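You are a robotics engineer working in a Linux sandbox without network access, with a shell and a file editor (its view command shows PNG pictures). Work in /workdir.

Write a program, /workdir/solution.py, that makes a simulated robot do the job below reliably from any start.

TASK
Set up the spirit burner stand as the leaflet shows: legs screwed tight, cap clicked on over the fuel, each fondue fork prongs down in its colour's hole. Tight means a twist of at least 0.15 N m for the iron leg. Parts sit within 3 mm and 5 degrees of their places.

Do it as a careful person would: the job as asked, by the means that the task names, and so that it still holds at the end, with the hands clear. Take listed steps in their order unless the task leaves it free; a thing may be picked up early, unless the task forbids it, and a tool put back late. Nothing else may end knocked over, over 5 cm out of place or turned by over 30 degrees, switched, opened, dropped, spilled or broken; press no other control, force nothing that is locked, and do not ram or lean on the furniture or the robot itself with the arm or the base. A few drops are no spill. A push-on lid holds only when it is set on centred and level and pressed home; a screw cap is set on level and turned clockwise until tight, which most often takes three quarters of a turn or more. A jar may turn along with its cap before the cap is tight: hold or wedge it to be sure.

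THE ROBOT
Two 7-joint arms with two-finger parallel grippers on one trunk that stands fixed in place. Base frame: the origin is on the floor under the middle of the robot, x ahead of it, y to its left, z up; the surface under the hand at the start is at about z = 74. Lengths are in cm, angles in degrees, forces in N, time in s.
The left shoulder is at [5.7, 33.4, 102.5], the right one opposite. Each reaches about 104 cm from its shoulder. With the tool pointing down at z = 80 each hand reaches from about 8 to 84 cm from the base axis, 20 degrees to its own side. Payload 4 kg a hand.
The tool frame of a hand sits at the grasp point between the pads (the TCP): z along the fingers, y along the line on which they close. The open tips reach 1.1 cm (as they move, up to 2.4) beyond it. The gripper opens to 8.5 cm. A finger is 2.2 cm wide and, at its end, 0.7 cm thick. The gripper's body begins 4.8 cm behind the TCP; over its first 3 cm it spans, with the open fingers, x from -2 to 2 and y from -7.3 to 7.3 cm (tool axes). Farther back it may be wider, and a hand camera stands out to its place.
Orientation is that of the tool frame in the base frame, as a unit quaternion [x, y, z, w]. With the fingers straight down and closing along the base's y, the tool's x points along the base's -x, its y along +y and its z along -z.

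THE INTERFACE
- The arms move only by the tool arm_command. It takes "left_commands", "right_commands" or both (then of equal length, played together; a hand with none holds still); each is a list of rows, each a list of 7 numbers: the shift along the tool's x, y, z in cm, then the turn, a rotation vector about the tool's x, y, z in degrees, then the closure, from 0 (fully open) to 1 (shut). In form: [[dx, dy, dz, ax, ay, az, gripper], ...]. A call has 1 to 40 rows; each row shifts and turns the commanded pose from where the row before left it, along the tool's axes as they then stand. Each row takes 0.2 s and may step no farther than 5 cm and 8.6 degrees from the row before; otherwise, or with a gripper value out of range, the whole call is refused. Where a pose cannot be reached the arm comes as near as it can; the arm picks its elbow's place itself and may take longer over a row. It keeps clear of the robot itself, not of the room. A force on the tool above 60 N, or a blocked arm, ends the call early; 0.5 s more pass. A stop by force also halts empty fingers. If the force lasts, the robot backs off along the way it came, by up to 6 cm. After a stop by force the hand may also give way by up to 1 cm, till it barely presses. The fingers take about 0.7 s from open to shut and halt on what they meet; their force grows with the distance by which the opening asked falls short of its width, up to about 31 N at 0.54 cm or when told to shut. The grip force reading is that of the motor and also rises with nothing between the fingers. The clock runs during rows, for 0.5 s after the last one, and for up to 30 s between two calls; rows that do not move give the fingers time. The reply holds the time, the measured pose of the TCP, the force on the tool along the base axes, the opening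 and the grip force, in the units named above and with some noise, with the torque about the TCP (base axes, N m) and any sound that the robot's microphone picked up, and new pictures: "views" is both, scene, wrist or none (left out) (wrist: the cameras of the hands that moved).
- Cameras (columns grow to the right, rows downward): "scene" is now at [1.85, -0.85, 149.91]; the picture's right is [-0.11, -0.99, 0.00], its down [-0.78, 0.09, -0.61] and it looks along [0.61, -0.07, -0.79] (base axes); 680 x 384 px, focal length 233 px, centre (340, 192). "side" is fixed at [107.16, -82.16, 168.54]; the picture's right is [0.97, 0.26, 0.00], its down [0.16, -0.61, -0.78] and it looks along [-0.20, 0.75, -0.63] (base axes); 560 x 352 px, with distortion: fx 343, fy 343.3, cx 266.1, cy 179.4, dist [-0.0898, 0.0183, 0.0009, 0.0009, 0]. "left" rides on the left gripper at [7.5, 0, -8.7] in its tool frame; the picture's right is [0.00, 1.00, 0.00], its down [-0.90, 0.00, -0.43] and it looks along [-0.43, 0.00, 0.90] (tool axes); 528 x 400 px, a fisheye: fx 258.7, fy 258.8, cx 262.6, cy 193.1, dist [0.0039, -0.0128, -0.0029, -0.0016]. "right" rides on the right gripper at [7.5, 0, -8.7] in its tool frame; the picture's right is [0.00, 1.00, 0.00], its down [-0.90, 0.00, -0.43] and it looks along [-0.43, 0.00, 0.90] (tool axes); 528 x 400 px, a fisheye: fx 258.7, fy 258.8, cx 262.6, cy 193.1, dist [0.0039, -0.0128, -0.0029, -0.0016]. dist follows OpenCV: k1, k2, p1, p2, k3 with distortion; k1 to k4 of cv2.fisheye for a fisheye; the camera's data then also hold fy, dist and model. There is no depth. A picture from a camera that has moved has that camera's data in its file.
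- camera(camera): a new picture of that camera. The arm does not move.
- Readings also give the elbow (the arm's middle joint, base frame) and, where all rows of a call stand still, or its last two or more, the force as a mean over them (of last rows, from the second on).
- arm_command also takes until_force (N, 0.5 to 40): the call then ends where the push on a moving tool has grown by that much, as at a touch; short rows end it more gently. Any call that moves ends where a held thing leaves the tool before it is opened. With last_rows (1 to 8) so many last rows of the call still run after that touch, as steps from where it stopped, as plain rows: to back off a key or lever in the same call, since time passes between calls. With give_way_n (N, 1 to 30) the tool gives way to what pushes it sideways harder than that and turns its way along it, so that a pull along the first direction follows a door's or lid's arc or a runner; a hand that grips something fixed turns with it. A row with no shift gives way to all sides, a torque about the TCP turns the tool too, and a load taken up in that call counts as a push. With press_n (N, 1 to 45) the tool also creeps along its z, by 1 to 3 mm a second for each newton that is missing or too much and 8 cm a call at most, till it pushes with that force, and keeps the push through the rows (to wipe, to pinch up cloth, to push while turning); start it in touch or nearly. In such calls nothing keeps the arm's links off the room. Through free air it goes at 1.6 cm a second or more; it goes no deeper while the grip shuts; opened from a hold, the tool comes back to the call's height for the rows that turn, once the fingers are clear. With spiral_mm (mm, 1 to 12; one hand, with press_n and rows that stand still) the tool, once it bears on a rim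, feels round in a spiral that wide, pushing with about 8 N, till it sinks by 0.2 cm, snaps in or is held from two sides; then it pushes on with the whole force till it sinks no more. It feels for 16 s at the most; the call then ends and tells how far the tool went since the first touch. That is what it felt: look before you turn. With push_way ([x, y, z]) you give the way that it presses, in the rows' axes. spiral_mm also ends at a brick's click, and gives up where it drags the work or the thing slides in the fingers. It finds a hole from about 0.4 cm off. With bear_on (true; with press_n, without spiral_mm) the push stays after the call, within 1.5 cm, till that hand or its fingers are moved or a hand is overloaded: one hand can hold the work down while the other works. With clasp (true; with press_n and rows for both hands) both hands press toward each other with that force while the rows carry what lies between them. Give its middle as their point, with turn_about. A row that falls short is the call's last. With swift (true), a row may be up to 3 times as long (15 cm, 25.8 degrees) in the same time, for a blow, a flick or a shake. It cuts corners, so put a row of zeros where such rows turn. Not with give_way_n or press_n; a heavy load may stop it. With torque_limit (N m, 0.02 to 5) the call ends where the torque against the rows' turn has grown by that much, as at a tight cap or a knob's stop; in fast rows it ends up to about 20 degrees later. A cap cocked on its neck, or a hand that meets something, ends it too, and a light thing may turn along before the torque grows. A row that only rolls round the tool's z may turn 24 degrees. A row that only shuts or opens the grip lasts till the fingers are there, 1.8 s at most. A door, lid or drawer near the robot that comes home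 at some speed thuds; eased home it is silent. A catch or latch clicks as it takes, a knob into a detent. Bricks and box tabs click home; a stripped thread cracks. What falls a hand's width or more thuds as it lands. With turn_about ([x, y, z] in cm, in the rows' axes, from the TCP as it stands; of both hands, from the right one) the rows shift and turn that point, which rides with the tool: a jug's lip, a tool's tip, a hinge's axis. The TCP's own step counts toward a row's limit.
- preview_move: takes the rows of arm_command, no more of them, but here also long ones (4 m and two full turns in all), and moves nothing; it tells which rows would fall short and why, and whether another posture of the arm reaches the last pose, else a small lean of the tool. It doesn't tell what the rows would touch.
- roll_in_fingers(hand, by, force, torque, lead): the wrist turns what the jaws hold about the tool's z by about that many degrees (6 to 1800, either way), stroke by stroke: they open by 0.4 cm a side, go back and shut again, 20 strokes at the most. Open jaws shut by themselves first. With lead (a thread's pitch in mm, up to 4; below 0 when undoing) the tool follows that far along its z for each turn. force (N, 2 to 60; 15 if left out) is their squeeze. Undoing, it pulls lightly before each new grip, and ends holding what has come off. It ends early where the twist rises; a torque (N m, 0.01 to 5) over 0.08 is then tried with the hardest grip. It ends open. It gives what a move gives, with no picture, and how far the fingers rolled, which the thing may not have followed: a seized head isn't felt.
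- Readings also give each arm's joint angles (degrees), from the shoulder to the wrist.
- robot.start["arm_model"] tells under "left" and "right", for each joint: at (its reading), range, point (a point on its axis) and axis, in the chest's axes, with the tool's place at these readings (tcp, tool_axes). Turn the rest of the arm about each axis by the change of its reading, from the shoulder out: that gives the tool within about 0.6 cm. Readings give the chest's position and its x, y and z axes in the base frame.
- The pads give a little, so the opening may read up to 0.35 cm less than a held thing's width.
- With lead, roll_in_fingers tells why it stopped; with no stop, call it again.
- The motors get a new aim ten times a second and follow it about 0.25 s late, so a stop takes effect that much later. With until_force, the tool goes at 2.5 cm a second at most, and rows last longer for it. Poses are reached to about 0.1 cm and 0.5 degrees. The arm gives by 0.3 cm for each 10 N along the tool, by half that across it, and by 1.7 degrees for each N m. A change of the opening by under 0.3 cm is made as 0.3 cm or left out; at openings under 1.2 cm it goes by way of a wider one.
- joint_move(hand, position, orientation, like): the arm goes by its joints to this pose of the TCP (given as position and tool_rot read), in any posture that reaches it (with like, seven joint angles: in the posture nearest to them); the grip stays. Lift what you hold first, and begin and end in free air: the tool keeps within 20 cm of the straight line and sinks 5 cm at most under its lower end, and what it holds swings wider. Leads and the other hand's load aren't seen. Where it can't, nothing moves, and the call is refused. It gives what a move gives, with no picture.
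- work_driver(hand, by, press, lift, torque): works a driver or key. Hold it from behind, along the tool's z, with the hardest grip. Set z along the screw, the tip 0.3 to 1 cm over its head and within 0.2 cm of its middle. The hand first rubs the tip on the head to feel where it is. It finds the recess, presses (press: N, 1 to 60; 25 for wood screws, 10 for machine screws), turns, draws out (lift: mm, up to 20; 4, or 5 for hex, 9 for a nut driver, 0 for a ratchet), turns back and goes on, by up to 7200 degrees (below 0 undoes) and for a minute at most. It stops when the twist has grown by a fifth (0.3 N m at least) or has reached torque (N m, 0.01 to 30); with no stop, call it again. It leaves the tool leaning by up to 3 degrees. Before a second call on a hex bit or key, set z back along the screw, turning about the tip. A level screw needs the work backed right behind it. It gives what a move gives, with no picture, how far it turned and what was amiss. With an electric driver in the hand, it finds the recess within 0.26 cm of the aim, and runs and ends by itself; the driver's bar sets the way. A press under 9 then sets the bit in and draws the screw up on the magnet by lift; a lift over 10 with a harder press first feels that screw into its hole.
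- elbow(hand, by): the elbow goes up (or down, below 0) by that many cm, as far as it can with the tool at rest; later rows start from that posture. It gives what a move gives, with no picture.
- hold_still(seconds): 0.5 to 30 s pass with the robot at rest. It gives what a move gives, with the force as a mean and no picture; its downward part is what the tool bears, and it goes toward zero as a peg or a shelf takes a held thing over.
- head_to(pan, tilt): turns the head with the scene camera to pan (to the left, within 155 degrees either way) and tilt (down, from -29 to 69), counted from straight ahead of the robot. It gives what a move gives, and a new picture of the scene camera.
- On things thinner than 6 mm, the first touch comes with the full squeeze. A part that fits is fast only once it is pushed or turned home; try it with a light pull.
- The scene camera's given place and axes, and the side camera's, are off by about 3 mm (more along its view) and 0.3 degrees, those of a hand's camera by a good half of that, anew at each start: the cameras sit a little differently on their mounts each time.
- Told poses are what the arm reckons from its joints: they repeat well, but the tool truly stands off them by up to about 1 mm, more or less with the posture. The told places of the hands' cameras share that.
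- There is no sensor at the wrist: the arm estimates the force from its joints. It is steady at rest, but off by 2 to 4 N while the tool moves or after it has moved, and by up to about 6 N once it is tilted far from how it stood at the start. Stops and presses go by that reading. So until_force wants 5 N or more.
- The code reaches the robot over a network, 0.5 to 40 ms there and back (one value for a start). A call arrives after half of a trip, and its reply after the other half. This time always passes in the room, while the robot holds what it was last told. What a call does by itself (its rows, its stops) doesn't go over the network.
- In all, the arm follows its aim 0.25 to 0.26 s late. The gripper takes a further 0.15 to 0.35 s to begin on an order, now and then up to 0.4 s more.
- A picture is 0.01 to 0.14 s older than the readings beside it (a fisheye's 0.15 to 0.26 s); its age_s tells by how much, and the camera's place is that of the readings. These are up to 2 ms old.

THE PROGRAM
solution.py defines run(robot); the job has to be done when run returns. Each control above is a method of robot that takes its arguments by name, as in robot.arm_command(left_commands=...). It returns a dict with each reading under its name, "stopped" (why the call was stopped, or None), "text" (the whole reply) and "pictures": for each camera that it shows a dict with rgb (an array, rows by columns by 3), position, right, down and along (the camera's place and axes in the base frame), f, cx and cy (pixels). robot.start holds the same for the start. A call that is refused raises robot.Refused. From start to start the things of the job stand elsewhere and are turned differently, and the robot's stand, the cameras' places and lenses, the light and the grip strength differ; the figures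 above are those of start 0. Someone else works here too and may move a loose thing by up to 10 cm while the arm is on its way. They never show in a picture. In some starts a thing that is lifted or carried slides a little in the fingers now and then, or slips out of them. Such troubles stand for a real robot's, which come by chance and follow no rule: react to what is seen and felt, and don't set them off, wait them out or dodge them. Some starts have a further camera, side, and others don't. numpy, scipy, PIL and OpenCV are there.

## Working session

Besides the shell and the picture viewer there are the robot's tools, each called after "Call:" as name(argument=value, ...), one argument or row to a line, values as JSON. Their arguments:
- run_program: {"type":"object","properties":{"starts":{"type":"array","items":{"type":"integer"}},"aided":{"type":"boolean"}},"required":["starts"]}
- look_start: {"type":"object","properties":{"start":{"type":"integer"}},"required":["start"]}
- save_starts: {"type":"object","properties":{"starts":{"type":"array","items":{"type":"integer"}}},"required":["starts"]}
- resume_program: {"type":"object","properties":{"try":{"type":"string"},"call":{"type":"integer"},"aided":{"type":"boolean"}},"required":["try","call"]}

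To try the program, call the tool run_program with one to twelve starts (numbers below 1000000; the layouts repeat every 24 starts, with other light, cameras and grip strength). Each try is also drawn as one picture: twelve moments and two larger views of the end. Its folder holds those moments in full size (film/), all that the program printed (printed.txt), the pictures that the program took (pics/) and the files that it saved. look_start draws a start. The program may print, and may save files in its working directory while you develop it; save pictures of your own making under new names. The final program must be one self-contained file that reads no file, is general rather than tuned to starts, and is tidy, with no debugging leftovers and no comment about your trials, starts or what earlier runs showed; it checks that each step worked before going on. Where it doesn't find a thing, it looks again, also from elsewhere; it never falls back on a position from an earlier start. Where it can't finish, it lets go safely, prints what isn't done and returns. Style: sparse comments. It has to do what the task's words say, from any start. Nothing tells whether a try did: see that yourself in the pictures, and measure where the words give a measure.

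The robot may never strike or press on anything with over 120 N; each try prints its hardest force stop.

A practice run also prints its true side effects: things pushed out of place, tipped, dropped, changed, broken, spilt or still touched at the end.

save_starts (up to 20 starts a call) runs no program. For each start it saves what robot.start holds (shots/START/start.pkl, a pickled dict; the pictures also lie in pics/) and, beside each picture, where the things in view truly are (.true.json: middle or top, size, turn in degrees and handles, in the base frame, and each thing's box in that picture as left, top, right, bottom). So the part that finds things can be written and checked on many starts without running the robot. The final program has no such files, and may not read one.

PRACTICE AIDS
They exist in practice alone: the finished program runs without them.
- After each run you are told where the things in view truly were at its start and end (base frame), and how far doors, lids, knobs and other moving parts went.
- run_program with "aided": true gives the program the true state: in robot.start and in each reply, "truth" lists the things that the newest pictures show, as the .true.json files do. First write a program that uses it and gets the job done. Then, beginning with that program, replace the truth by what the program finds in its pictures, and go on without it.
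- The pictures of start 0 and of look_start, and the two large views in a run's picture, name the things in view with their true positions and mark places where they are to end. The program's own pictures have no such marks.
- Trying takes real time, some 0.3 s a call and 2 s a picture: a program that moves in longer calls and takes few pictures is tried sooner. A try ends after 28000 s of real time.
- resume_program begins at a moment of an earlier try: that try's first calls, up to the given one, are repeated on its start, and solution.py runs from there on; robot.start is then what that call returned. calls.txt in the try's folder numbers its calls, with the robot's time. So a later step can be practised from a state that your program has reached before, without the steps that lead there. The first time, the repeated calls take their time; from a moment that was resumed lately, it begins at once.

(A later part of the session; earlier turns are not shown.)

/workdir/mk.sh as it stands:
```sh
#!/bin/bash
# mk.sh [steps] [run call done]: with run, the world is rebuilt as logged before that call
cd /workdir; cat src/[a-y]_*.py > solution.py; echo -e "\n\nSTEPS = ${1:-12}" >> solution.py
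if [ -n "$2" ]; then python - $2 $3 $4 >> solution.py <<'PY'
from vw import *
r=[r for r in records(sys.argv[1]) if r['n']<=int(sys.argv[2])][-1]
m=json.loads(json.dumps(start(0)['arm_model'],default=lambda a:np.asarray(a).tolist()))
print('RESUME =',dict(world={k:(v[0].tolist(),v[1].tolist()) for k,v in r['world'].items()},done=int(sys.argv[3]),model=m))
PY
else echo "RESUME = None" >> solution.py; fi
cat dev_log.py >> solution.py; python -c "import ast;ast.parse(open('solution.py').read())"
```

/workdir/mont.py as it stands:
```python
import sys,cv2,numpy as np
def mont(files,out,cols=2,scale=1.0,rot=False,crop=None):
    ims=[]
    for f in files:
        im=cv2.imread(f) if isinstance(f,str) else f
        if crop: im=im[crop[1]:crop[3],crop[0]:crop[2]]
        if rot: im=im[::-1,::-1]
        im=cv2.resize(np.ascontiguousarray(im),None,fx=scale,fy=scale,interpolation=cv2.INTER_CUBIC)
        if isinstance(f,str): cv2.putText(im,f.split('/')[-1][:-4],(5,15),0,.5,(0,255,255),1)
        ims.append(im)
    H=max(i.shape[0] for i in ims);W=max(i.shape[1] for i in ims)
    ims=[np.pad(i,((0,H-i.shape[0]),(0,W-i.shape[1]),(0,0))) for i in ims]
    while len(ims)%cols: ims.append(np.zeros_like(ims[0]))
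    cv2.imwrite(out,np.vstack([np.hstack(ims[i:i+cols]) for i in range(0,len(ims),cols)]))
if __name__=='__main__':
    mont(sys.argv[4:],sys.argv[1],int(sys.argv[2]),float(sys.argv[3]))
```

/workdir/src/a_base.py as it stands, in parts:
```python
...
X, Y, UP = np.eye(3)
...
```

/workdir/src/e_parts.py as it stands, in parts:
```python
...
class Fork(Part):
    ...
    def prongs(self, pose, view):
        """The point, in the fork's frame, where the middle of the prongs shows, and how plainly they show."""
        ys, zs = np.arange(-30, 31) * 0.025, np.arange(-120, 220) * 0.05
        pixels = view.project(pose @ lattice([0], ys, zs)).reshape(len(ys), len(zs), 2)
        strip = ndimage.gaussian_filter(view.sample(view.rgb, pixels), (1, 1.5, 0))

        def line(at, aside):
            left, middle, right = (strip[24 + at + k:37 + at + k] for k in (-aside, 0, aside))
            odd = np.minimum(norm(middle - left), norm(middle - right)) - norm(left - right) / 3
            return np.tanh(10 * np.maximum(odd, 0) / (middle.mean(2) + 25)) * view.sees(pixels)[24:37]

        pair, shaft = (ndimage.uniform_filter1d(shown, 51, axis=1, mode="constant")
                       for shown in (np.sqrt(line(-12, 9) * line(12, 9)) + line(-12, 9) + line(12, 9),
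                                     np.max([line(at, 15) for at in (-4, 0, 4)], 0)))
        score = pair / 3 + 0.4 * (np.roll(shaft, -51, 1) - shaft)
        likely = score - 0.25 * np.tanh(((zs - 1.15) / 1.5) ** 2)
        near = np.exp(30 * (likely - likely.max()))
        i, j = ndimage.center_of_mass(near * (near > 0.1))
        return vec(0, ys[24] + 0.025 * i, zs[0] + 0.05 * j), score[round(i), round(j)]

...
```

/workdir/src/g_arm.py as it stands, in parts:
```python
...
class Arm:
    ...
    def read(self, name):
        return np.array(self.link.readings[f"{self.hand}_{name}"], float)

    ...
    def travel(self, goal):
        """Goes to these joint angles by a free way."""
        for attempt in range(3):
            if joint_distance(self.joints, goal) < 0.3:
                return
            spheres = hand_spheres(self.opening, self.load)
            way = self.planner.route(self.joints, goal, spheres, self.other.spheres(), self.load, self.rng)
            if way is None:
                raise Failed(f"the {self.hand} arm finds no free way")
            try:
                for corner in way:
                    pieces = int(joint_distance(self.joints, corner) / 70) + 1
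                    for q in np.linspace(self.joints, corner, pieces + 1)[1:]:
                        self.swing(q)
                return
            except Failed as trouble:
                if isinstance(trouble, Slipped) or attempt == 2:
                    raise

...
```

```bash
cd /workdir && cat src/i_choice.py src/j_finder.py
```

```text
HOVER, LIFT = 8.0, 4.0
HANDY = vec(54, 0, TABLE)


def distinct(poses):
    """The different poses, and which of them each given one is."""
    keys = np.round([np.r_[pose.p * 5, pose.R.ravel() * 20] + 0.317 for pose in poses])
    _, first, which = np.unique(keys, axis=0, return_index=True, return_inverse=True)
    return [poses[i] for i in first], which.ravel()


def aimed_at(point, distance, yaw, tilt):
    """The tool pose whose camera sees the point from that far."""
    R = tool_axes(yaw, tilt)
    return Pose(point - R @ (MOUNT @ (distance * unit([0, -0.1, 1]))), R)


class Transfer:
    """An arm, its hold and grip on the part, the goal, and the postures above both ends."""
    drop = 0.0

    def __init__(self, cost, arm, hold, grip, goal, above_part, above_goal):
        self.cost, self.arm, self.hold, self.grip, self.goal = cost, arm, hold, grip, goal
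        self.above_part, self.above_goal = above_part, above_goal


class Goal:
    """Poses for a part, the height from which it is lowered there, and whether the hand twirls it."""

    def __init__(self, poses, rise=LIFT, twirl=False, costs=0.0):
        self.poses, self.rise, self.twirl, self.costs = poses, rise, twirl, np.reshape(costs, (-1, 1))


class Chooser:
    """Chooses arms, grips, viewpoints and free spots."""

    def __init__(self, world, arms):
        self.world, self.arms = world, arms

    def rate(self, arm, poses, grips, run, hands, skip, near):
        tools, which = distinct([pose @ grip for pose in poses for grip in grips])
        others = arm.other.spheres(arm.other.planner.parked)
        cost, joints = arm.planner.postures([run(tool) for tool in tools], hands, others, near, skip)
        return cost[which].reshape(len(poses), -1), joints[which].reshape(len(poses), -1, 7)

    def skipped(self, part):
        if part is self.world.board:
            return [Board.plate, Board.seat]
        return [part, self.world.rest] if isinstance(part, Fork) else [part]

    def picks(self, arm, part, poses, hold):
        """The cost of taking the part from each pose by each grip, and the posture above it."""
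        jaws = hand_spheres(hold.gape)
        cost, joints = self.rate(arm, poses, hold.grips, lambda tool: [tool.back(HOVER), tool.back(3), tool, tool + LIFT * UP],
                                 [(jaws, 0.8), *[(jaws, 0.2)] * 3], self.skipped(part), arm.joints)
        return cost + hold.costs, joints

    def puts(self, arm, part, goal, hold, grips, near):
        """The cost of setting the part down in each pose by each grip, and the posture above it."""
        jaws = low = hand_spheres(min(hold.width + part.play, hold.gape))
        if goal.twirl:
            low = np.concatenate([np.c_[jaws[:, :3] @ turn(UP, a), jaws[:, 3]] for a in range(0, 360, 30)])
        cost, joints = self.rate(arm, goal.poses, grips, lambda tool: [tool + goal.rise * UP, tool, tool.back(HOVER - 2)],
                                 [(jaws, 0.6), (low, 0.15), (jaws, 0.3)], [part], near)
        return cost + goal.costs, joints

    def transfer(self, part, goal, fine):
        """The best way to take the part to the goal, or None."""
        best = None
        for arm, hold in itertools.product(self.arms, part.holds(part.pose, fine)):
            (first,), (starts,) = self.picks(arm, part, [part.pose], hold)
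            first = first + 0.7 * (not arm.other.is_parked) + part.shun.count(arm)
            good = [i for i in np.argsort(first)[:max(24, 1500 // len(goal.poses))] if np.isfinite(first[i])]
            if not good:
                continue
            second, ends = self.puts(arm, part, goal, hold, [hold.grips[i] for i in good], starts[good[0]])
            total = first[good] + second + joint_distance(starts[good], ends) / 120
            i, j = np.unravel_index(np.argmin(total), total.shape)
            if total[i, j] < (best.cost if best else np.inf):
                best = Transfer(total[i, j], arm, hold, hold.grips[good[j]], goal.poses[i], starts[good[j]], ends[i, j])
        return best

    def onward(self, part, poses, goal):
        """The cost of going on from each pose to the goal; with no goal, that of a fine hold alone."""
        level = [lying(pose.p, bearing(pose.z)) if pose.z[2] < 0.7 else pose for pose in poses]
        (hold,), totals = part.holds(level[0], True), []
        for arm in self.arms:
            ends = self.puts(arm, part, goal, hold, hold.grips, arm.planner.parked)[0].min(0) if goal else 0
            totals.append((self.picks(arm, part, level, hold)[0] + ends).min(1))
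        return np.min(totals, 0)

    def spots(self, part, stances, keep_out=None):
        """Sets of free poses on the table, the handiest first."""
        world = self.world
        spots = lattice(np.arange(34, 78, 3.0), np.arange(-45, 46, 3.0), [TABLE])
        spots = spots[world.room(spots[:, None] + UP, 0.0, [part]) >= 4]
        rank = norm((spots - HANDY) * [1.5, 1, 1]) + 0.5 * norm(spots - part.centre)
        while len(spots) and np.isfinite(rank.min()):
            spot = spots[np.argmin(rank)]
            rank[np.argmin(rank)] = np.inf
            poses = stances(spot)
            points = np.array([pose @ part.skin for pose in poses])
            free = world.room(points, 0.0, [part]) > 2.5
            free &= ((points[..., :2] > world.low + 3) & (points[..., :2] < world.high - 6)).all((1, 2))
            if keep_out is not None:
                free &= keep_out(points) > 2.5
            if free.any():
                rank[norm(spots - spot) < 5] = np.inf
                yield [pose for pose, good in zip(poses, free) if good]

    def staging(self, part, stances, fine, goal=None, keep_out=None):
        """The best way to take the part to a free spot from which the goal is in reach, or None."""
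        if not any(np.isfinite(self.picks(arm, part, [part.pose], hold)[0]).any()
                   for arm in self.arms for hold in part.holds(part.pose, fine)):
            return None
        found = []
        for poses in itertools.islice(self.spots(part, stances, keep_out), 30):
            costs = self.onward(part, poses, goal)
            good = np.flatnonzero(np.isfinite(costs))
            plan = self.transfer(part, Goal([poses[i] for i in good], costs=costs[good]), fine) if len(good) else None
            found += [plan] if plan else []
            if len(found) == 3:
                break
        return min(found, key=lambda plan: plan.cost, default=None)

    def way_down(self, arm):
        """A way to lay the held part on a free spot, as low as the fingers allow, or None."""
        part, hold, grip = arm.load.part, arm.load.hold, arm.load.in_tool.inverse()
        spots = list(itertools.islice(self.spots(part, lambda spot: part.laid(spot) + part.stood(spot)), 15))
        for drop, poses in itertools.product((0, 0.6, 1.2), spots):
            costs, ends = self.puts(arm, part, Goal([pose + drop * UP for pose in poses]), hold, [grip], arm.joints)
            if np.isfinite(costs.min()):
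                plan = Transfer(costs.min(), arm, hold, grip, poses[np.argmin(costs)], None, ends[np.argmin(costs), 0])
                plan.drop = drop
                return plan
        return None

    def stretch(self, board_pose):
        """How far an arm must stretch to turn a leg on the farthest stud."""
        wrists = board_pose @ Board.studs + 45 * UP
        return np.min([norm(wrists - arm.planner.chain.points[1]) for arm in self.arms], 0).max()

    def board_sweep(self, shift):
        """A measure of how near sets of points are to the board's way."""
        poses = [self.world.board.pose + part * shift for part in np.linspace(0, 1, 9)]
        return lambda points: np.min([Board.plate.distance(pose, points * [1, 1, 0] + (TABLE + 1) * UP).min(-1)
                                      for pose in poses], 0)

    def board_shift(self):
        """The handiest shift that brings all studs within reach, and the parts in its way."""
        world, options = self.world, []
        loose = [thing for thing in world.known([world.board]) if thing.home is None]
        for length, way in itertools.product(range(2, 25), range(100, 261, 10)):
            shift = length * heading(way)
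            edge = (world.board.pose + shift) @ world.board.skin
            if self.stretch(world.board.pose + shift) < 71 and (edge[:, :2] > world.low + 1).all():
                gap = self.board_sweep(shift)
                hit = [thing for thing in loose if gap(thing.pose @ thing.skin) < 1.2]
                if all(isinstance(thing, Part) for thing in hit):
                    options.append((length + 8 * len(hit), shift, hit))
        if not options:
            raise Failed("there is no room to bring the board nearer")
        return min(options, key=lambda option: option[0])[1:]

    def drag(self, shift):
        """The best way to take the board by its seat and slide it."""
        board, options = self.world.board, []
        (hold,) = board.holds(board.pose, False)
        jaws = hand_spheres(hold.gape)
        for arm in self.arms:
            (costs,), (joints,) = self.rate(
                arm, [board.pose], hold.grips, lambda tool: [tool.back(HOVER), tool, tool + shift, tool.back(HOVER) + shift],
                [(jaws, 0.5)] * 4, self.skipped(board), arm.joints)
            best = np.argmin(costs + hold.costs)
            options.append(Transfer((costs + hold.costs)[best], arm, hold, hold.grips[best], board.pose + shift, joints[best], None))
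        plan = min(options, key=lambda option: option.cost)
        if not np.isfinite(plan.cost):
            raise Failed("no hand reaches the board")
        return plan

    def viewpoint(self, thing, used):
        """An arm and a posture for a close look at the thing, away from the eyes used before."""
        point = thing.pose @ thing.pivot
        tools = [aimed_at(point, 19 + 0.6 * thing.radius, yaw, tilt) for yaw in range(0, 360, 30) for tilt in (-25, -5, 15, 35)]
        eyes = np.array([tool @ MOUNT.p for tool in tools])
        skin = thing.pose @ thing.skin[::max(1, len(thing.skin) // 30)] + 0.3 * UP
        costs = np.array([abs(between(eye - point, UP) - thing.slant) / 20
                          + 5 * (1 - self.world.in_sight(skin, eye, [thing, self.world.rest]).mean())
                          + sum(4 * np.exp(-norm(eye - other) / 8) for other in used) for eye in eyes])
        return self.best_posture(tools, costs)

    def best_posture(self, tools, costs):
        options = []
        for arm in self.arms:
            (cost,), (joints,) = self.rate(arm, [HERE], tools, lambda tool: [tool], [(hand_spheres(8.5), 2.5)], (), arm.joints)
            cost = cost + costs + 0.7 * (not arm.other.is_parked)
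            options.append((cost.min(), arm, joints[np.argmin(cost)]))
        cost, arm, joints = min(options, key=lambda option: option[0])
        return (arm, joints) if np.isfinite(cost) else (None, None)


class Finder:
    """Moves the head and the hands so as to see things."""

    def __init__(self, link, world, arms, sight, chooser):
        self.link, self.world, self.arms, self.sight, self.chooser = link, world, arms, sight, chooser

    def head_view(self, pan=0, tilt=52):
        for arm in self.arms:
            arm.park()
        self.link.call("head_to", pan=pan, tilt=tilt)
        return View(self.link.call("camera", camera="scene")["pictures"]["scene"])

    def view_from(self, arm, joints):
        arm.other.park()
        if arm.opening < 8.45:
            arm.grip(8.5)
        arm.travel(joints)
        return arm.look()

    def inspect(self, thing, looks=2, reach=13):
        """Looks at the thing's place from close by; tells whether it is there."""
        used = []
        for _ in range(looks):
            arm, joints = self.chooser.viewpoint(thing, used)
            if arm is None:
                break
            view = self.view_from(arm, joints)
            used.append(view.pose.p)
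            if self.sight.locate(thing, view, reach):
                return True
        return False

    def wide_views(self):
        """Views of the table, first by the head and then by the hands."""
        for pan, tilt in ((0, 52), (25, 48), (-25, 48)):
            yield self.head_view(pan, tilt)
        for x, y in ((50, 42), (78, 38), (78, 0), (52, 0), (50, -42), (78, -38)):
            tools = [aimed_at(vec(x, y, TABLE), 42, yaw, tilt) for yaw in range(0, 360, 30) for tilt in (-25, -5, 15)]
            arm, joints = self.chooser.best_posture(tools, [between(tool.R @ MOUNT.z, -UP) / 15 for tool in tools])
            if arm is not None:
                yield self.view_from(arm, joints)

    def confirm(self, thing):
        """Checks the thing's supposed places one after the other."""
        guesses = ([thing.pose] if thing.pose is not None else []) + thing.hints
        thing.hints = []
        for guess in guesses:
            self.world.put(thing, guess)
            if self.inspect(thing):
                return True
            thing.refuted.append(guess)
        thing.pose = None
        return False

    def find(self, thing):
        if thing.sure or self.confirm(thing):
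            return
        for least in (0.55, 0.4):
            thing.refuted = []
            for view in self.wide_views():
                self.sight.survey(view, [thing], least)
                if self.confirm(thing):
                    return
        raise Failed(f"the {thing.name} is nowhere to be seen")

    def refresh(self):
        """Looks over the table, and closely at whatever is not where it was."""
        self.sight.survey(self.head_view())
        unsure = [thing for thing in self.world.known() if not thing.sure and thing.outline]
        for thing in sorted(unsure, key=lambda thing: thing.centre[1]):
            self.confirm(thing)
```

```bash
cd /workdir && cat src/k_handler.py src/l_job.py src/z_run.py; cat vw.py; cat lib.py
```

```text
class Handler:
    """Picks parts up, carries them and sets them down."""

    def __init__(self, world, sight, chooser):
        self.world, self.sight, self.chooser = world, sight, chooser

    def reach_for(self, part, plan):
        """Brings the open fingers around the part, looking on the way."""
        arm = plan.arm
        arm.other.park()
        arm.grip(plan.hold.gape)
        arm.travel(plan.above_part)
        planned, jaws = part.pose @ plan.grip, hand_spheres(plan.hold.gape)
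        for distance in (3.5, 0.0, None):
            if not self.sight.locate(part, arm.look(), 0 if distance is None else 13) and distance is not None:
                part.sure = False
                raise Moved(f"the {part.name} is not where it was")
            tool = part.pose @ plan.grip
            room = arm.planner.hand_room(tool.p[None], tool.R[None], jaws, self.chooser.skipped(part))[0][0]
            if norm(tool.p - planned.p) > 0.4 + 0.4 * (distance or 0) or norm(tool.twist_to(planned)) > 8 or room < 0:
                raise Moved(f"the {part.name} has moved")
            planned = tool
            if distance is not None and arm.line(tool.back(distance), 0.8, until_force=9):
                part.sure = False
                raise Failed(f"the fingers met something at the {part.name}")
        arm.settle(planned)

    def grasp(self, part, plan):
        arm = plan.arm
        self.reach_for(part, plan)
        arm.grip(0)
        if abs(arm.opening - plan.hold.width) > 0.4 or arm.opening < 0.25:
            part.sure = False
            raise Failed(f"the fingers missed the {part.name}")

    def pick(self, part, plan):
        arm = plan.arm
        self.grasp(part, plan)
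        arm.load = Load(part, plan.grip.inverse(), plan.hold)
        arm.line(arm.pose + LIFT * UP, 1.0)
        self.check_load(arm, arm.look())

    def check_load(self, arm, view):
        """Measures how the part lies in the fingers, where it slides mostly downward."""
        load = arm.load
        part, before, across = load.part, view.tool @ load.in_tool, view.tool.R[:, 1]
        level = unit(np.cross(across, -UP))
        pads = Pose(view.tool.back(0.8 - finger_tip(arm.opening)).p, np.c_[level, across, np.cross(level, across)])
        fit = self.sight.fit(part, [view], before, part.steady, NARROW, pads)
        for drop in (0, 0.8, 1.6) if fit.score < 0.85 else ():
            slid = self.sight.fit(part, [view], before + drop * pads.z, part.sliding, WIDE, pads)
            fit = slid if slid.score > fit.score + 0.12 else fit
            if fit.score > 0.7:
                break
        if fit.score > 0.4:
            load.in_tool = view.tool.inverse() @ part.trued(fit.pose, view)
            part.pose = arm.pose @ load.in_tool
        return fit.score > 0.4

    def bring_to(self, arm, pose):
        """Moves the held part straight to this pose, stopping at a touch."""
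        return arm.line(pose @ arm.load.in_tool.inverse(), 1.0, until_force=9)

    def lower(self, arm, pose, entry):
        """Lowers the held part till it bears on something; returns how far above the pose that is."""
        tool, above = pose @ arm.load.in_tool.inverse(), (entry + 0.3) * UP
        if not (self.bring_to(arm, pose + above) or arm.settle(tool + above)):
            arm.line(tool + -0.6 * UP, 0.14, until_force=6)
        return arm.load.part.pose.p[2] - pose.p[2]

    def feel(self, arm):
        """Feels round for the seat; tells whether the part sank in or is held from two sides."""
        down = arm.pose.R.T @ -UP
        reply = arm.rows(np.zeros((8, 6)), press_n=7, spiral_mm=3, push_way=down.tolist())
        return "held from two sides" in reply["text"]

    def let_go(self, arm):
        load = arm.load
        arm.release(min(load.hold.width + load.part.play, load.hold.gape))
        arm.line(arm.pose.back(HOVER - 2), 1.5)

    def set_down(self, plan):
        arm, part = plan.arm, plan.arm.load.part
        arm.travel(plan.above_goal)
        self.check_load(arm, arm.look())
        if self.lower(arm, plan.goal + plan.drop * UP, 0.3) > 0.8:
            raise Failed(f"the {part.name} met something on the way down")
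        self.let_go(arm)
        part.pose = plan.goal
        part.sure = self.sight.locate(part, arm.look())

    def move(self, part, plan):
        """Takes the part to a place on the table."""
        self.pick(part, plan)
        self.set_down(plan)

    def put_aside(self, arm):
        """Lays the held part on a free spot or, failing that, on whatever is under it."""
        part = arm.load.part
        arm.line(arm.pose + 5 * UP, 1.0, until_force=12)
        plan = self.chooser.way_down(arm)
        try:
            if plan:
                self.set_down(plan)
        finally:
            if arm.load:
                part.sure = False
                arm.line(Pose(at_height(arm.pose.p, TABLE), arm.pose.R), 0.4, until_force=6)
                self.let_go(arm)

    def drag(self, plan):
        arm, board = plan.arm, self.world.board
        shift = plan.goal.p - board.pose.p
        self.grasp(board, plan)
        start = arm.pose
        arm.line(start + shift, 0.5, until_force=25)
        self.world.put(board, board.pose + (arm.pose.p - start.p) * [1, 1, 0])
        arm.grip(plan.hold.gape)
        arm.line(arm.pose.back(HOVER), 1.5)
        board.sure = False
        self.sight.locate(board, arm.look())


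class Step:
    """A part and its place on the anchor.

    It is lowered from rise, can first meet something at entry and is in when under leeway, all above that place.
    """

    def __init__(self, part, anchor, place, rise, entry, leeway, finish=None):
        self.part, self.anchor, self.place, self.finish = part, anchor, place, finish
        self.rise, self.entry, self.leeway = rise, entry, leeway

    def goal(self):
        return Goal(self.part.places(self.anchor.pose @ self.place), self.rise, isinstance(self.part, Leg))


class Job:
    def __init__(self, robot):
        self.link, self.world = Link(robot), World()
        self.arms = left, right = [Arm(hand, self.link, self.world) for hand in HANDS]
        left.other, right.other = right, left
        self.sight, self.chooser = Sight(self.world, self.arms), Chooser(self.world, self.arms)
        self.finder = Finder(self.link, self.world, self.arms, self.sight, self.chooser)
        self.handler = Handler(self.world, self.sight, self.chooser)
        world, board = self.world, self.world.board
        self.steps = [Step(world.cup, board, flat(2 * UP), 9, 0.7, 0.4),
                      Step(world.tin, world.cup, flat(0.4 * UP), 9, 2.0, 1.1),
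                      Step(world.cap, world.cup, flat(1.4 * UP), 9, 1.8, 0.6, self.click),
                      *(Step(leg, board, flat(stud), 5.5, 0.8, 0.66, self.screw) for leg, stud in zip(world.legs, Board.studs)),
                      Step(world.ring, board, flat(10.5 * UP), 4.5, 0.9, 0.45),
                      Step(world.pot, world.ring, flat(0.82 * UP), 4.5, 0.8, 0.4),
                      *(Step(fork, board, flat(Board.holes[fork.colour] - 4.5 * UP), 7.5, 4.5, 2.0) for fork in world.forks)]

    def run(self):
        tasks = [("look over the table", self.begin),
                 *((f"fit the {step.part.name}", lambda step=step: self.fit(step)) for step in self.steps)]
        for number, (name, task) in enumerate(tasks):
            if not self.insist(task):
                print("Not done:", "; ".join(name for name, _ in tasks[number:]))
                break
        self.insist(self.stand_clear)

    def insist(self, task, attempts=7):
        for _ in range(attempts):
            try:
                task()
                return True
            except Failed as trouble:
                print(f"{self.link.readings['clock']:.0f} s: {trouble}")
                self.recover()
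        return False

    def recover(self):
        for arm in self.arms:
            try:
                if arm.load:
                    self.handler.put_aside(arm)
                elif not arm.is_parked:
                    arm.grip(min(arm.opening + 1.5, 8.5))
                    arm.line(arm.pose.back(5), 1.5, until_force=12)
            except Failed as trouble:
                print(trouble)

    def stand_clear(self):
        for arm in self.arms:
            arm.park()

    def begin(self):
        for arm in self.arms:
            if not arm.is_parked:
                arm.line(Pose(at_height(arm.pose.p, 107), arm.pose.R))
                arm.look()
        view = self.finder.head_view()
        for arm in self.arms:
            arm.look()
        self.sight.find_table(view)

    def fetch_board(self):
        """Slides the board nearer if a hand could not turn a leg on every stud."""
        world, chooser = self.world, self.chooser
        for _ in range(8):
            self.finder.find(world.board)
            if chooser.stretch(world.board.pose) < 72.2 or all(leg.home for leg in world.legs):
                return
            shift, in_the_way = chooser.board_shift()
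            if not in_the_way:
                self.handler.drag(chooser.drag(shift))
                continue
            part = in_the_way[0]
            plan = chooser.staging(part, part.laid, False, keep_out=chooser.board_sweep(shift))
            if not plan:
                raise Failed(f"the {part.name} cannot be moved out of the board's way")
            self.handler.move(part, plan)
        raise Failed("the board does not come within reach")

    def way_to(self, step):
        """A transfer that takes the part to its place, after moving it to where that can be done."""
        part, chooser = step.part, self.chooser
        for _ in range(4):
            self.finder.find(part)
            goal, is_leg = step.goal(), isinstance(part, Leg)
            lies = is_leg and part.pose.z[2] < 0.7
            plan = None if lies else chooser.transfer(part, goal, True)
            if plan:
                return plan
            plan = chooser.staging(part, part.stood if is_leg else part.laid, lies, goal)
            plan = plan or lies and chooser.staging(part, part.laid, False)
            if not plan:
                break
            self.handler.move(part, plan)
        raise Failed(f"no way is found to bring the {part.name} to its place")

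    def fit(self, step):
        part, world, handler = step.part, self.world, self.handler
        self.finder.refresh()
        self.fetch_board()
        if part is world.pot:
            step.place = flat(step.place.p, world.board.pose.yaw + 230 - world.ring.pose.yaw)
        plan = self.way_to(step)
        arm, place = plan.arm, step.anchor.pose.inverse() @ plan.goal
        handler.pick(part, plan)
        arm.travel(plan.above_goal)
        self.link.sounds.clear()
        self.insert(arm, step, place)
        if step.finish:
            step.finish(arm)
        handler.let_go(arm)
        self.verify(arm, step, place)

    def insert(self, arm, step, place):
        part, handler = step.part, self.handler
        for _ in range(3):
            self.aim(arm, step, place)
            goal = step.anchor.pose @ place
            height = handler.lower(arm, goal, step.entry)
            if height < step.leeway:
                return
            if height < step.entry + 0.5 and not isinstance(part, Fork):
                held = handler.feel(arm)
                if part.pose.p[2] - goal.p[2] < step.leeway + 0.25 * held:
                    return
            arm.line(arm.pose + (goal.p[2] + step.rise - part.pose.p[2]) * UP)
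        raise Failed(f"the {part.name} does not go into its place")

    def aim(self, arm, step, place):
        """Measures the held part and its place, from above it and again from close over it."""
        world, part, views = self.world, step.part, []
        for height in (None, step.entry + 1.0):
            if height is not None:
                self.handler.bring_to(arm, step.anchor.pose @ place + height * UP)
            view = arm.look()
            self.handler.check_load(arm, view)
            for solid in part.solids:
                view.hide(part.pose @ solid.skin())
            views.append(view)
            if not self.follow(world.board, views, [part]):
                world.board.sure = False
                if not self.sight.locate(world.board, view):
                    raise Failed("the board is not where it was")
                views = [view]
            if step.anchor is not world.board:
                self.follow(step.anchor, views, [part, world.tin])

    def follow(self, thing, views, skip=()):
        """Corrects the pose of a thing that should not have moved much; false if it is plainly not there."""
        turning = 1.0 if thing.symmetry > 1 else 0.0
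        fit = self.sight.fit(thing, views, thing.pose, [0.3, 0.3, 0, 0, 0, turning], (10, *NARROW), skip=skip)
        if fit.score > 0.5:
            self.world.put(thing, fit.pose)
        return fit.score > 0.5 or fit.count < 40

    def verify(self, arm, step, place):
        """Checks by sight that the part has stayed in its place."""
        part, world, used = step.part, self.world, []
        view = arm.look()
        for _ in range(3):
            part.pose = step.anchor.pose @ place
            if self.follow(world.board, [view]):
                goal = part.pose = step.anchor.pose @ place
                if self.sight.locate(part, view, 0) and norm(part.pose.p - goal.p) < part.tolerance:
                    part.pose = goal if isinstance(part, (Leg, Ring)) else part.pose
                    part.home = world.board.pose.inverse() @ part.pose
                    world.cup.filled = world.tin.home is not None
                    return
            used.append(view.pose.p)
            arm, joints = self.chooser.viewpoint(part, used)
            if arm is None:
                break
            view = self.finder.view_from(arm, joints)
        part.sure = world.board.sure = False
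        raise Failed(f"the {part.name} is not seen in its place")

    def click(self, arm):
        for force in (32, 42):
            if "snap" not in " ".join(self.link.sounds):
                arm.rows(np.zeros((8, 6)), press_n=force)
        if "snap" not in " ".join(self.link.sounds):
            raise Failed("the cap does not click")
        arm.line(arm.pose + 0.05 * UP)

    def screw(self, arm):
        for _ in range(5):
            reply = arm.call("roll_in_fingers", hand=arm.hand, by=1800, force=25, torque=0.22, lead=0.8)
            if "rose to the torque" in reply["text"]:
                return
        raise Failed("the leg does not get tight")


def run(robot):
    Job(robot).run()
from lib import *
def records(run):
    f=open(glob.glob(f'/workdir/runs/{run}*')[0]+'/views.pkl','rb');img=None;out=[]
    while True:
        try: r=pickle.load(f)
        except EOFError: return out
        if r['png'] is not None: img=r['png']
        r['png']=img;out.append(r)
def view_of(r,mask=True):
    v=View.__new__(View);v.rgb=cv2.imdecode(r['png'],1).astype(np.float32);v.pose=Pose(*r['cam']);v.tool=Pose(*r['tool']);v.focal,v.centre,v.lens=r['lens'];v.free=cv2.imdecode(r['free'],0);return v
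def world_of(r):
    w=World()
    for t in w.things:
        if t.name in r['world']: t.pose=Pose(*r['world'][t.name]);t.sure=True
    return w,[t for t in w.things if t.name==r['name']][0]
def draw(v,pose,edges,found,label,px=480,full=False,gain=1.3):
    E=pose@edges[:,:3];found=np.zeros(len(E),bool) if found is None or len(found)!=len(E) else found
    P=v.project(E) if len(E) else np.array([[264,200.]]);c=(P.min(0)+P.max(0))/2;r=int(np.ptp(P,axis=0).max()/2*1.15+14)
    if full or r>170: c,r=(264,264),264
    S=max(1,round(px/2/r));im=show(v,[],S,gain)
    cs,_=cv2.findContours(cv2.resize(v.free,None,fx=S,fy=S,interpolation=cv2.INTER_NEAREST),cv2.RETR_LIST,cv2.CHAIN_APPROX_NONE);cv2.drawContours(im,cs,-1,(255,120,0),1)
    for u,k in zip(P,found): x,y=np.round((u+.5)*S-1).astype(int);cv2.rectangle(im,(x,y),(x+1,y+1),(0,255,0) if k else (0,0,255),-1)
    im=np.pad(im,((300*S,)*2,(300*S,)*2,(0,0)));x,y=((np.array(c)-r+300)*S).astype(int);im=cv2.resize(im[y:y+2*r*S,x:x+2*r*S],(px,px),interpolation=cv2.INTER_AREA)
    cv2.putText(im,label,(4,16),0,.5,(0,255,255),1);return im
if __name__=='__main__':
    R=records(sys.argv[1]);ims=[]
    for a in sys.argv[2:]:
        full=a.endswith('f');n,_,name=a.rstrip('f').partition(':')
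        rs=[r for r in R if r['n']==int(n) and name in r['name']]
        r=rs[-1] if name else rs[0]
        ims.append(draw(view_of(r),Pose(*r['pose']),r['edges'],r['found'],f"{r['n']} {r['name']} {r['score']:.2f}",480 if len(sys.argv)>5 else 640,full))
    mont(ims,'v/a.png',min(4,len(ims)))
import glob,pickle,json,time,sys,os
for _f in sorted(glob.glob('/workdir/src/[a-y]_*.py')): exec(compile(open(_f).read(),_f,'exec'))
np.set_printoptions(precision=3,suppress=True,linewidth=170)
from mont import mont
from tr import truth
def start(s): return pickle.load(open(f'/workdir/shots/{s}/start.pkl','rb'))
def loadpic(f):
    d=json.load(open(f[:-4]+'.json')); d={k:(np.array(v,float) if isinstance(v,list) else v) for k,v in d.items()}
    d['rgb']=cv2.imread(f)[:,:,::-1].copy(); return d
def show(view,pts=(),S=2,gain=1.0,crop=None,cols=((0,0,255),(0,255,0),(255,0,0),(255,0,255))):
    im=(255*(np.clip(view.rgb,0,255)/255)**(1/gain)).astype(np.uint8)[:,:,::-1]
    im=cv2.resize(im,None,fx=S,fy=S,interpolation=cv2.INTER_CUBIC)
    for k,P in enumerate(pts):
        for u in (view.project(P) if np.shape(P)[-1]==3 else np.array(P)):
            x,y=np.round((u+.5)*S-.5).astype(int)
            if 0<=x<im.shape[1]-1 and 0<=y<im.shape[0]-1: im[y:y+(2 if S>2 else 1),x:x+(2 if S>2 else 1)]=cols[k%4]
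    if crop is not None:
        c,r=crop;x,y=np.clip(np.array(c)-r,0,None).astype(int)*S;im=im[y:y+2*r*S,x:x+2*r*S]
    return im
def true_pose(t):
    c=np.array(t['centre'],float);n=t['name'];yaw=t['yaw']
    if n=='fondue board': return flat(at_height(c,t['foot_top_z'][0]),yaw)@Pose([-3.75,0,0])
    if 'dipping' in n:
        if t['tilt']>45: return lying(c+11*heading(yaw+90),yaw-90)
        return flat(c-11*UP,yaw)
    if n=='iron leg':
        if t['tilt']>45: return lying(c-4.7*heading(yaw),yaw)
        return flat(c-4.7*UP,yaw)
    if n=='fork rest': return flat(at_height(c,74),yaw+90)
    if 'leaflet' in n: return flat(at_height(c,74),yaw-90)@Pose([9.65,0,0])
    p=flat(c-t['size'][2]/2*UP,yaw)
    return p@Pose([-3.45,0,0]) if 'caquelon' in n else p
def fill(w,T):
    legs=iter(w.legs)
    for t in T:
        n=t['name']
        o={'fondue board':w.board,'burner cup':w.cup,'fuel tin':w.tin,'burner cap':w.cap,'pot ring':w.ring,'small caquelon':w.pot,'fork rest':w.rest}.get(n)
        if 'leaflet' in n:o=w.leaflet
        if n=='iron leg':o=next(legs)
        if 'dipping' in n:o=[f for f in w.forks if n.startswith(f.colour)][0]
        if o is not None:o.pose=true_pose(t)
    return w
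```

```bash
cd /workdir && ls runs | tail -5; d=$(ls -d runs/018*); grep -n -A3 -B3 "SWING\|no way" $d/log.txt | cut -c1-260 | head -40; sed -n 345,356p $d/calls.txt | cut -c1-420; cat t4.py
```

```text
016_start35
016_start44
017_start15
018_start15
019_start15
129-[666s c347]   grasped 2.6
130-[668s c350]     fit leg 3 hand 0.77/126 [-0.01 -0.    0.13  0.   -0.02  0.1 ] sd [0.01 0.01 0.05 0.2  0.15 0.13]
131-[668s c350]     fit leg 3 hand 0.90/126 [-0.12 -0.01 -0.04  0.    0.58  0.23] sd [0.02 0.01 0.05 0.5  0.86 0.13]
132:[668s c350] !! 668 s: joint_move was refused: it found no way there; nothing moved
133-[678s c355]     fit leg 3 hand 0.74/126 [-0.    0.   -0.01 -0.04 -0.02 -0.  ] sd [0.01 0.01 0.01 0.13 0.15 0.2 ]
134-[678s c355]     fit leg 3 hand 0.80/127 [-0.1   0.01  0.05 -0.09 -0.56 -0.  ] sd [0.05 0.01 0.02 0.17 0.91 0.5 ]
135-[685s c361]   LOWERED leg 3 0.07 off [0.06 0.02] F [ 0.4  0.6 -2.3]
--
221-[1080s c551] !! 1080 s: the red fork does not go into its place
222-[1102s c559] survey unsure: [('red fork', [36.0, -21.0])] missing: []
223-[1108s c563]   locate red fork True 0.93/112 at [ 35.1  -20.15  74.29] by [-1.37  1.31 -0.26] 13.7deg
224:[1108s c563] !! 1108 s: no way is found to bring the red fork to its place
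225-[1116s c568] survey unsure: [] missing: []
226:[1116s c568] !! 1116 s: no way is found to bring the red fork to its place
227-[1117s c570] survey unsure: [] missing: []
228:[1117s c570] !! 1117 s: no way is found to bring the red fork to its place
229-[1119s c572] survey unsure: [] missing: []
230:[1119s c572] !! 1119 s: no way is found to bring the red fork to its place
231-[1120s c574] survey unsure: [] missing: []
232:[1120s c574] !! 1120 s: no way is found to bring the red fork to its place
233-[1122s c576] survey unsure: [] missing: []
234:[1122s c576] !! 1122 s: no way is found to bring the red fork to its place
235-[1122s c576] !! Not done: fit the red fork; fit the yellow fork; fit the green fork; fit the blue fork
345 663.2 s arm_command
346 664.2 s arm_command
347 665.7 s arm_command
348 667.2 s arm_command
349 668.2 s hold_still
350 668.2 s camera
351 670.8 s arm_command
352 674.2 s joint_move
353 676.8 s joint_move
354 677.8 s hold_still
355 677.8 s camera
356 679.8 s arm_command
from tune import *
for run in ('018','019'):
  seen=set();ref=None
  for r in vw.records(run):
    if 'fork' in r['name'] and r['n'] not in seen:
        seen.add(r['n']);w,t=vw.world_of(r);v=vw.view_of(r)
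        if r['kind']=='locate': ref=None;continue
        if ref is None: ref=v.tool.inverse()@t.pose;print()
        p=v.tool@ref;s,pl=t.prongs(p,v);o=[]
        for a in(-5,4):
            q=p.about(p@(15.8*UP),turn(p.R[:,1],a));s2,_=t.prongs(q,v);o.append(norm(v.project((q@s2)[None])[0]-v.project((p@s)[None])[0]))
        print(r['n'],v.project((p@s)[None])[0].round(1),f'{pl:.2f}',int(max(o)),end=' | ')
```

```bash
cd /workdir && python - <<'E'
import re
def sub(f,a,b):
    s=open(f).read(); assert s.count(a)==1,(f,a,s.count(a)); open(f,'w').write(s.replace(a,b))
sub('src/g_arm.py','''        """Goes to these joint angles by a free way."""
        for attempt in range(3):
''','''        """Goes to these joint angles by a free way, in shorter swings if one fails."""
        for stride in (70, 30, 10):
''')
sub('src/g_arm.py','corner) / 70) + 1','corner) / stride) + 1')
sub('src/g_arm.py','or attempt == 2:','or stride == 10:')
sub('src/l_job.py','- 4.5 * UP), 7.5, 4.5, 2.0)','- 5 * UP), 8, 5, 2.0)')
sub('src/e_parts.py','likely = score - 0.25 * np.tanh(((zs - 1.15) / 1.5) ** 2)','likely = score - 0.4 * np.tanh(((zs - 1.15) / 1.5) ** 2)')
E
python t4.py; ./mk.sh 12
```

```text
510 [260.6  28.8] 0.91 2 | 514 [260.1  28.6] 1.03 2 | 517 [260.7  29.5] 0.88 8 | 527 [261.1  29. ] 0.96 3 | 530 [260.9  28.5] 0.87 3 | 540 [260.5  26.9] 0.98 2 | 543 [260.8  27.7] 0.84 2 | 
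28 [260.7  31.2] 1.03 3 | 33 [260.3  30.6] 0.98 9 | 36 [260.4  31.5] 0.86 5 | 
71 [260.6  45.7] 1.04 5 | 76 [261.1  46.2] 0.50 15 | 79 [260.9  45.4] 1.03 8 | 88 [260.8  45.9] 0.67 7 | 91 [260.8  45.7] 0.76 13 | 99 [260.8  46.5] 0.89 7 | 102 [260.9  45.5] 0.77 13 | 114 [260.7  46.2] 0.77 7 | 
147 [261.3  52.3] 0.73 4 | 151 [260.7  51.8] 0.72 12 | 154 [260.8  51.8] 0.96 8 | 163 [260.7  51.5] 0.73 11 | 166 [261.4  51.8] 1.01 6 | 175 [260.8  52.6] 0.76 11 | 178 [261.   51.4] 0.76 11 | 190 [260.3  51.6] 0.61 14 | 
218 [260.5  51.3] 0.55 28 | 222 [260.9  49.8] 0.62 13 | 225 [260.7  49.8] 0.98 8 | 
260 [260.5  42.8] 1.02 2 | 265 [260.4  42.8] 0.96 1 | 268 [260.4  43.1] 0.82 6 | 
303 [260.6  42.4] 1.05 1 | 308 [260.7  42.5] 0.97 17 | 311 [260.8  43. ] 0.81 17 | 
```

Call:
run_program(
  starts=[2,3,4,5],
  aided=true,
)

```text
start 2: the program ran to its end; ended at 1515 s after 812 calls; force stops 0; side effects: none; picture: runs/020_start2/film.png
truly, at the start (base frame, cm): fondue board middle [63.4, -2.4, 77.5], turned 91.0 degrees; burner cup middle [47.5, 2.6, 75.2], turned 8.0 degrees; fuel tin middle [44.1, 24.4, 75.4], turned -71.0 degrees; pot ring middle [76.3, -35.3, 74.7], turned 75.0 degrees; small caquelon middle [50.1, -42.6, 77.4], turned 84.0 degrees; red dipping fork middle [68.5, 18.2, 76.1], turned 73.0 degrees; yellow dipping fork middle [69.7, 22.2, 76.1], turned 73.0 degrees; green dipping fork middle [70.9, 26.2, 76.1], turned 73.0 degrees; blue dipping fork middle [72.1, 30.2, 76.1], turned 73.0 degrees; iron leg middle [78.1, -2.0, 75.3], turned -111.0 degrees; iron leg middle [82.0, -17.2, 75.3], turned -144.0 degrees; iron leg middle [69.1, -21.6, 75.3], turned 144.0 degrees; burner cap middle [57.2, 41.7, 75.1], turned -89.0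 degrees; leaflet middle [32.6, -2.9, 87.3], turned 90.0 degrees; fork rest middle [72.2, 23.6, 75.0], turned 73.0 degrees
truly, at the end (base frame, cm): fondue board middle [63.4, -2.5, 77.5], turned 90.0 degrees; burner cup middle [63.4, -6.3, 77.2], turned 23.0 degrees; fuel tin middle [63.5, -6.3, 77.8], turned -100.0 degrees; pot ring middle [63.3, -6.2, 85.3], turned 90.0 degrees; small caquelon middle [65.8, -8.6, 88.9], turned -41.0 degrees; red dipping fork middle [68.3, 7.9, 86.9], turned 109.0 degrees; yellow dipping fork middle [64.3, 7.9, 86.9], turned 111.0 degrees; green dipping fork middle [60.3, 8.0, 86.9], turned 107.0 degrees; blue dipping fork middle [56.5, 7.9, 87.0], turned 123.0 degrees; iron leg middle [57.0, -6.3, 80.7], turned -54.0 degrees; iron leg middle [66.6, -11.8, 80.7], turned -71.0 degrees; iron leg middle [66.5, -0.7, 80.7], turned -88.0 degrees; burner cap middle [63.4, -6.3, 78.5], turned -118.0 degrees
end 1515 s, cpu 45 s, calls 812

start 3: the program ran to its end; ended at 1913 s after 900 calls; force stops 0; side effects: none; picture: runs/020_start3/film.png
truly, at the start (base frame, cm): fondue board middle [56.3, 2.9, 77.5], turned 8.0 degrees; burner cup middle [78.4, -37.2, 75.2], turned 92.0 degrees; fuel tin middle [79.6, -16.5, 75.4], turned 102.0 degrees; pot ring middle [58.3, 41.0, 74.7], turned -94.0 degrees; small caquelon middle [81.6, 40.7, 77.4], turned -45.0 degrees; red dipping fork middle [53.4, -14.6, 76.1], turned -81.0 degrees; yellow dipping fork middle [54.0, -18.8, 76.1], turned -81.0 degrees; green dipping fork middle [54.7, -22.9, 76.1], turned -81.0 degrees; blue dipping fork middle [55.4, -27.1, 76.1], turned -81.0 degrees; iron leg middle [45.1, 19.1, 75.3], turned 104.0 degrees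; iron leg middle [38.7, 22.7, 75.3], turned -70.0 degrees; iron leg middle [57.3, 21.3, 75.3], turned 48.0 degrees; burner cap middle [58.7, -43.9, 75.1], turned -179.0 degrees; fork rest middle [52.4, -21.2, 75.0], turned -81.0 degrees
truly, at the end (base frame, cm): fondue board middle [56.2, 2.7, 77.5], turned 8.0 degrees; burner cup middle [52.4, 2.1, 77.2], turned -177.0 degrees; fuel tin middle [52.3, 2.2, 77.8], turned -173.0 degrees; pot ring middle [52.5, 2.1, 85.3], turned -112.0 degrees; small caquelon middle [50.9, -0.9, 88.9], turned -119.0 degrees; red dipping fork middle [67.6, -1.3, 87.0], turned 8.0 degrees; yellow dipping fork middle [37.0, -8.0, 74.5], turned -180.0 degrees; green dipping fork middle [54.7, -22.9, 76.1], turned -81.0 degrees; blue dipping fork middle [55.4, -27.1, 76.1], turned -81.0 degrees; iron leg middle [58.4, -0.2, 80.7], turned 179.0 degrees; iron leg middle [51.5, 8.5, 80.7], turned -78.0 degrees; iron leg middle [47.4, -1.8, 80.7], turned 44.0 degrees; burner cap middle [52.4, 2.1, 78.5], turned -92.0 degrees
272 s: the cap does not click
1155 s: the left arm finds no free way
the left arm finds no free way
1237 s: the left arm finds no free way
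the left arm finds no free way
1394 s: the left arm finds no free way
the left arm finds no free way
1470 s: the left arm finds no free way
the left arm finds no free way
1548 s: the left arm finds no free way
the left arm finds no free way
1624 s: the left arm finds no free way
the left arm finds no free way
1702 s: the left arm finds no free way
the left arm finds no free way
1780 s: the left arm finds no free way
the left arm finds no free way
1858 s: the left arm finds no free way
Not done: fit the yellow fork; fit the green fork; fit the blue fork
1892 s: the left arm finds no free way
end 1913 s, cpu 154 s, calls 899

start 4: the program ran to its end; ended at 1779 s after 920 calls; force stops 0; side effects: none; picture: runs/020_start4/film.png
truly, at the start (base frame, cm): fondue board middle [59.6, 3.6, 77.5], turned 99.0 degrees; burner cup middle [55.0, -43.0, 75.2], turned -16.0 degrees; fuel tin middle [76.5, -41.8, 75.4], turned -121.0 degrees; pot ring middle [42.6, 35.4, 74.7], turned -13.0 degrees; small caquelon middle [75.9, 34.2, 77.4], turned -88.0 degrees; red dipping fork middle [61.9, -17.4, 76.1], turned -83.0 degrees; yellow dipping fork middle [62.4, -21.6, 76.1], turned -83.0 degrees; green dipping fork middle [62.9, -25.8, 76.1], turned -83.0 degrees; blue dipping fork middle [63.4, -29.9, 76.1], turned -83.0 degrees; iron leg middle [31.8, 8.0, 75.3], turned 48.0 degrees; iron leg middle [57.6, 35.7, 75.3], turned -67.0 degrees; iron leg middle [76.9, 13.4, 75.3], turned 9.0 degrees; burner cap middle [82.4, -27.8, 75.1], turned 145.0 degrees; fork rest middle [60.6, -23.9, 75.0], turned -83.0 degrees
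truly, at the end (base frame, cm): fondue board middle [59.0, 3.5, 77.5], turned 96.0 degrees; burner cup middle [59.5, -0.2, 77.2], turned 23.0 degrees; fuel tin middle [59.5, -0.1, 77.8], turned -80.0 degrees; pot ring middle [59.4, -0.3, 85.3], turned 96.0 degrees; small caquelon middle [69.4, 15.4, 79.6], turned 162.0 degrees; red dipping fork middle [64.8, 15.3, 86.9], turned 114.0 degrees; yellow dipping fork middle [43.0, 1.0, 74.5], turned 180.0 degrees; green dipping fork middle [62.9, -25.8, 76.1], turned -83.0 degrees; blue dipping fork middle [63.4, -29.9, 76.1], turned -83.0 degrees; iron leg middle [63.2, -5.4, 80.7], turned -138.0 degrees; iron leg middle [53.1, -0.9, 80.7], turned 40.0 degrees; iron leg middle [62.0, 5.6, 80.7], turned -43.0 degrees; burner cap middle [59.5, -0.2, 78.5], turned -165.0 degrees
212 s: the burner cap slipped out of the fingers
297 s: the leg 1 has moved
1106 s: the caquelon slipped out of the fingers
1212 s: the board is not where it was
the red fork met something on the way down
1257 s: the red fork has moved
1354 s: the left arm finds no free way
the left arm finds no free way
1429 s: the left arm finds no free way
the left arm finds no free way
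1502 s: the left arm finds no free way
the left arm finds no free way
1575 s: the fingers missed the yellow fork
1629 s: the fingers missed the yellow fork
1682 s: the fingers missed the yellow fork
1738 s: the left arm finds no free way
Not done: fit the yellow fork; fit the green fork; fit the blue fork
end 1779 s, cpu 86 s, calls 920

start 5: the program ran to its end; ended at 1635 s after 951 calls; force stops 0; side effects: none; picture: runs/020_start5/film.png
truly, at the start (base frame, cm): fondue board middle [70.9, -5.9, 77.5], turned -89.0 degrees; burner cup middle [66.7, 36.8, 75.2], turned -133.0 degrees; fuel tin middle [79.5, 28.2, 75.4], turned -79.0 degrees; pot ring middle [78.7, -38.4, 74.7], turned -8.0 degrees; small caquelon middle [43.7, -42.2, 77.4], turned -139.0 degrees; red dipping fork middle [60.7, 13.1, 76.1], turned 92.0 degrees; yellow dipping fork middle [60.5, 17.3, 76.1], turned 92.0 degrees; green dipping fork middle [60.4, 21.5, 76.1], turned 92.0 degrees; blue dipping fork middle [60.2, 25.7, 76.1], turned 92.0 degrees; iron leg middle [85.9, 10.8, 75.3], turned 60.0 degrees; iron leg middle [52.5, 1.5, 75.3], turned 107.0 degrees; iron leg middle [54.0, -13.4, 75.3], turned -127.0 degrees; burner cap middle [52.7, 35.0, 75.1], turned -125.0 degrees; leaflet middle [36.1, -4.5, 87.3], turned 90.0 degrees; fork rest middle [62.4, 19.4, 75.0], turned 92.0 degrees
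truly, at the end (base frame, cm): fondue board middle [61.7, -7.0, 77.5], turned -70.0 degrees; burner cup middle [60.5, -3.5, 77.2], turned -170.0 degrees; fuel tin middle [60.6, -3.6, 77.8], turned -132.0 degrees; pot ring middle [60.4, -3.5, 85.3], turned 50.0 degrees; small caquelon middle [57.3, -2.1, 88.9], turned 159.0 degrees; red dipping fork middle [41.2, 26.0, 74.5], turned 120.0 degrees; yellow dipping fork middle [60.5, 17.3, 76.1], turned 92.0 degrees; green dipping fork middle [60.4, 21.5, 76.1], turned 92.0 degrees; blue dipping fork middle [60.2, 25.7, 76.1], turned 92.0 degrees; iron leg middle [55.6, 0.6, 80.7], turned 43.0 degrees; iron leg middle [59.3, -9.8, 80.7], turned 44.0 degrees; iron leg middle [66.5, -1.4, 80.7], turned -76.0 degrees; burner cap middle [60.5, -3.5, 78.5], turned -152.0 degrees
1331 s: the left arm finds no free way
1377 s: the left arm finds no free way
1424 s: the left arm finds no free way
1471 s: the left arm finds no free way
1518 s: the left arm finds no free way
1564 s: the left arm finds no free way
1610 s: the left arm finds no free way
Not done: fit the red fork; fit the yellow fork; fit the green fork; fit the blue fork
end 1635 s, cpu 84 s, calls 951
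```

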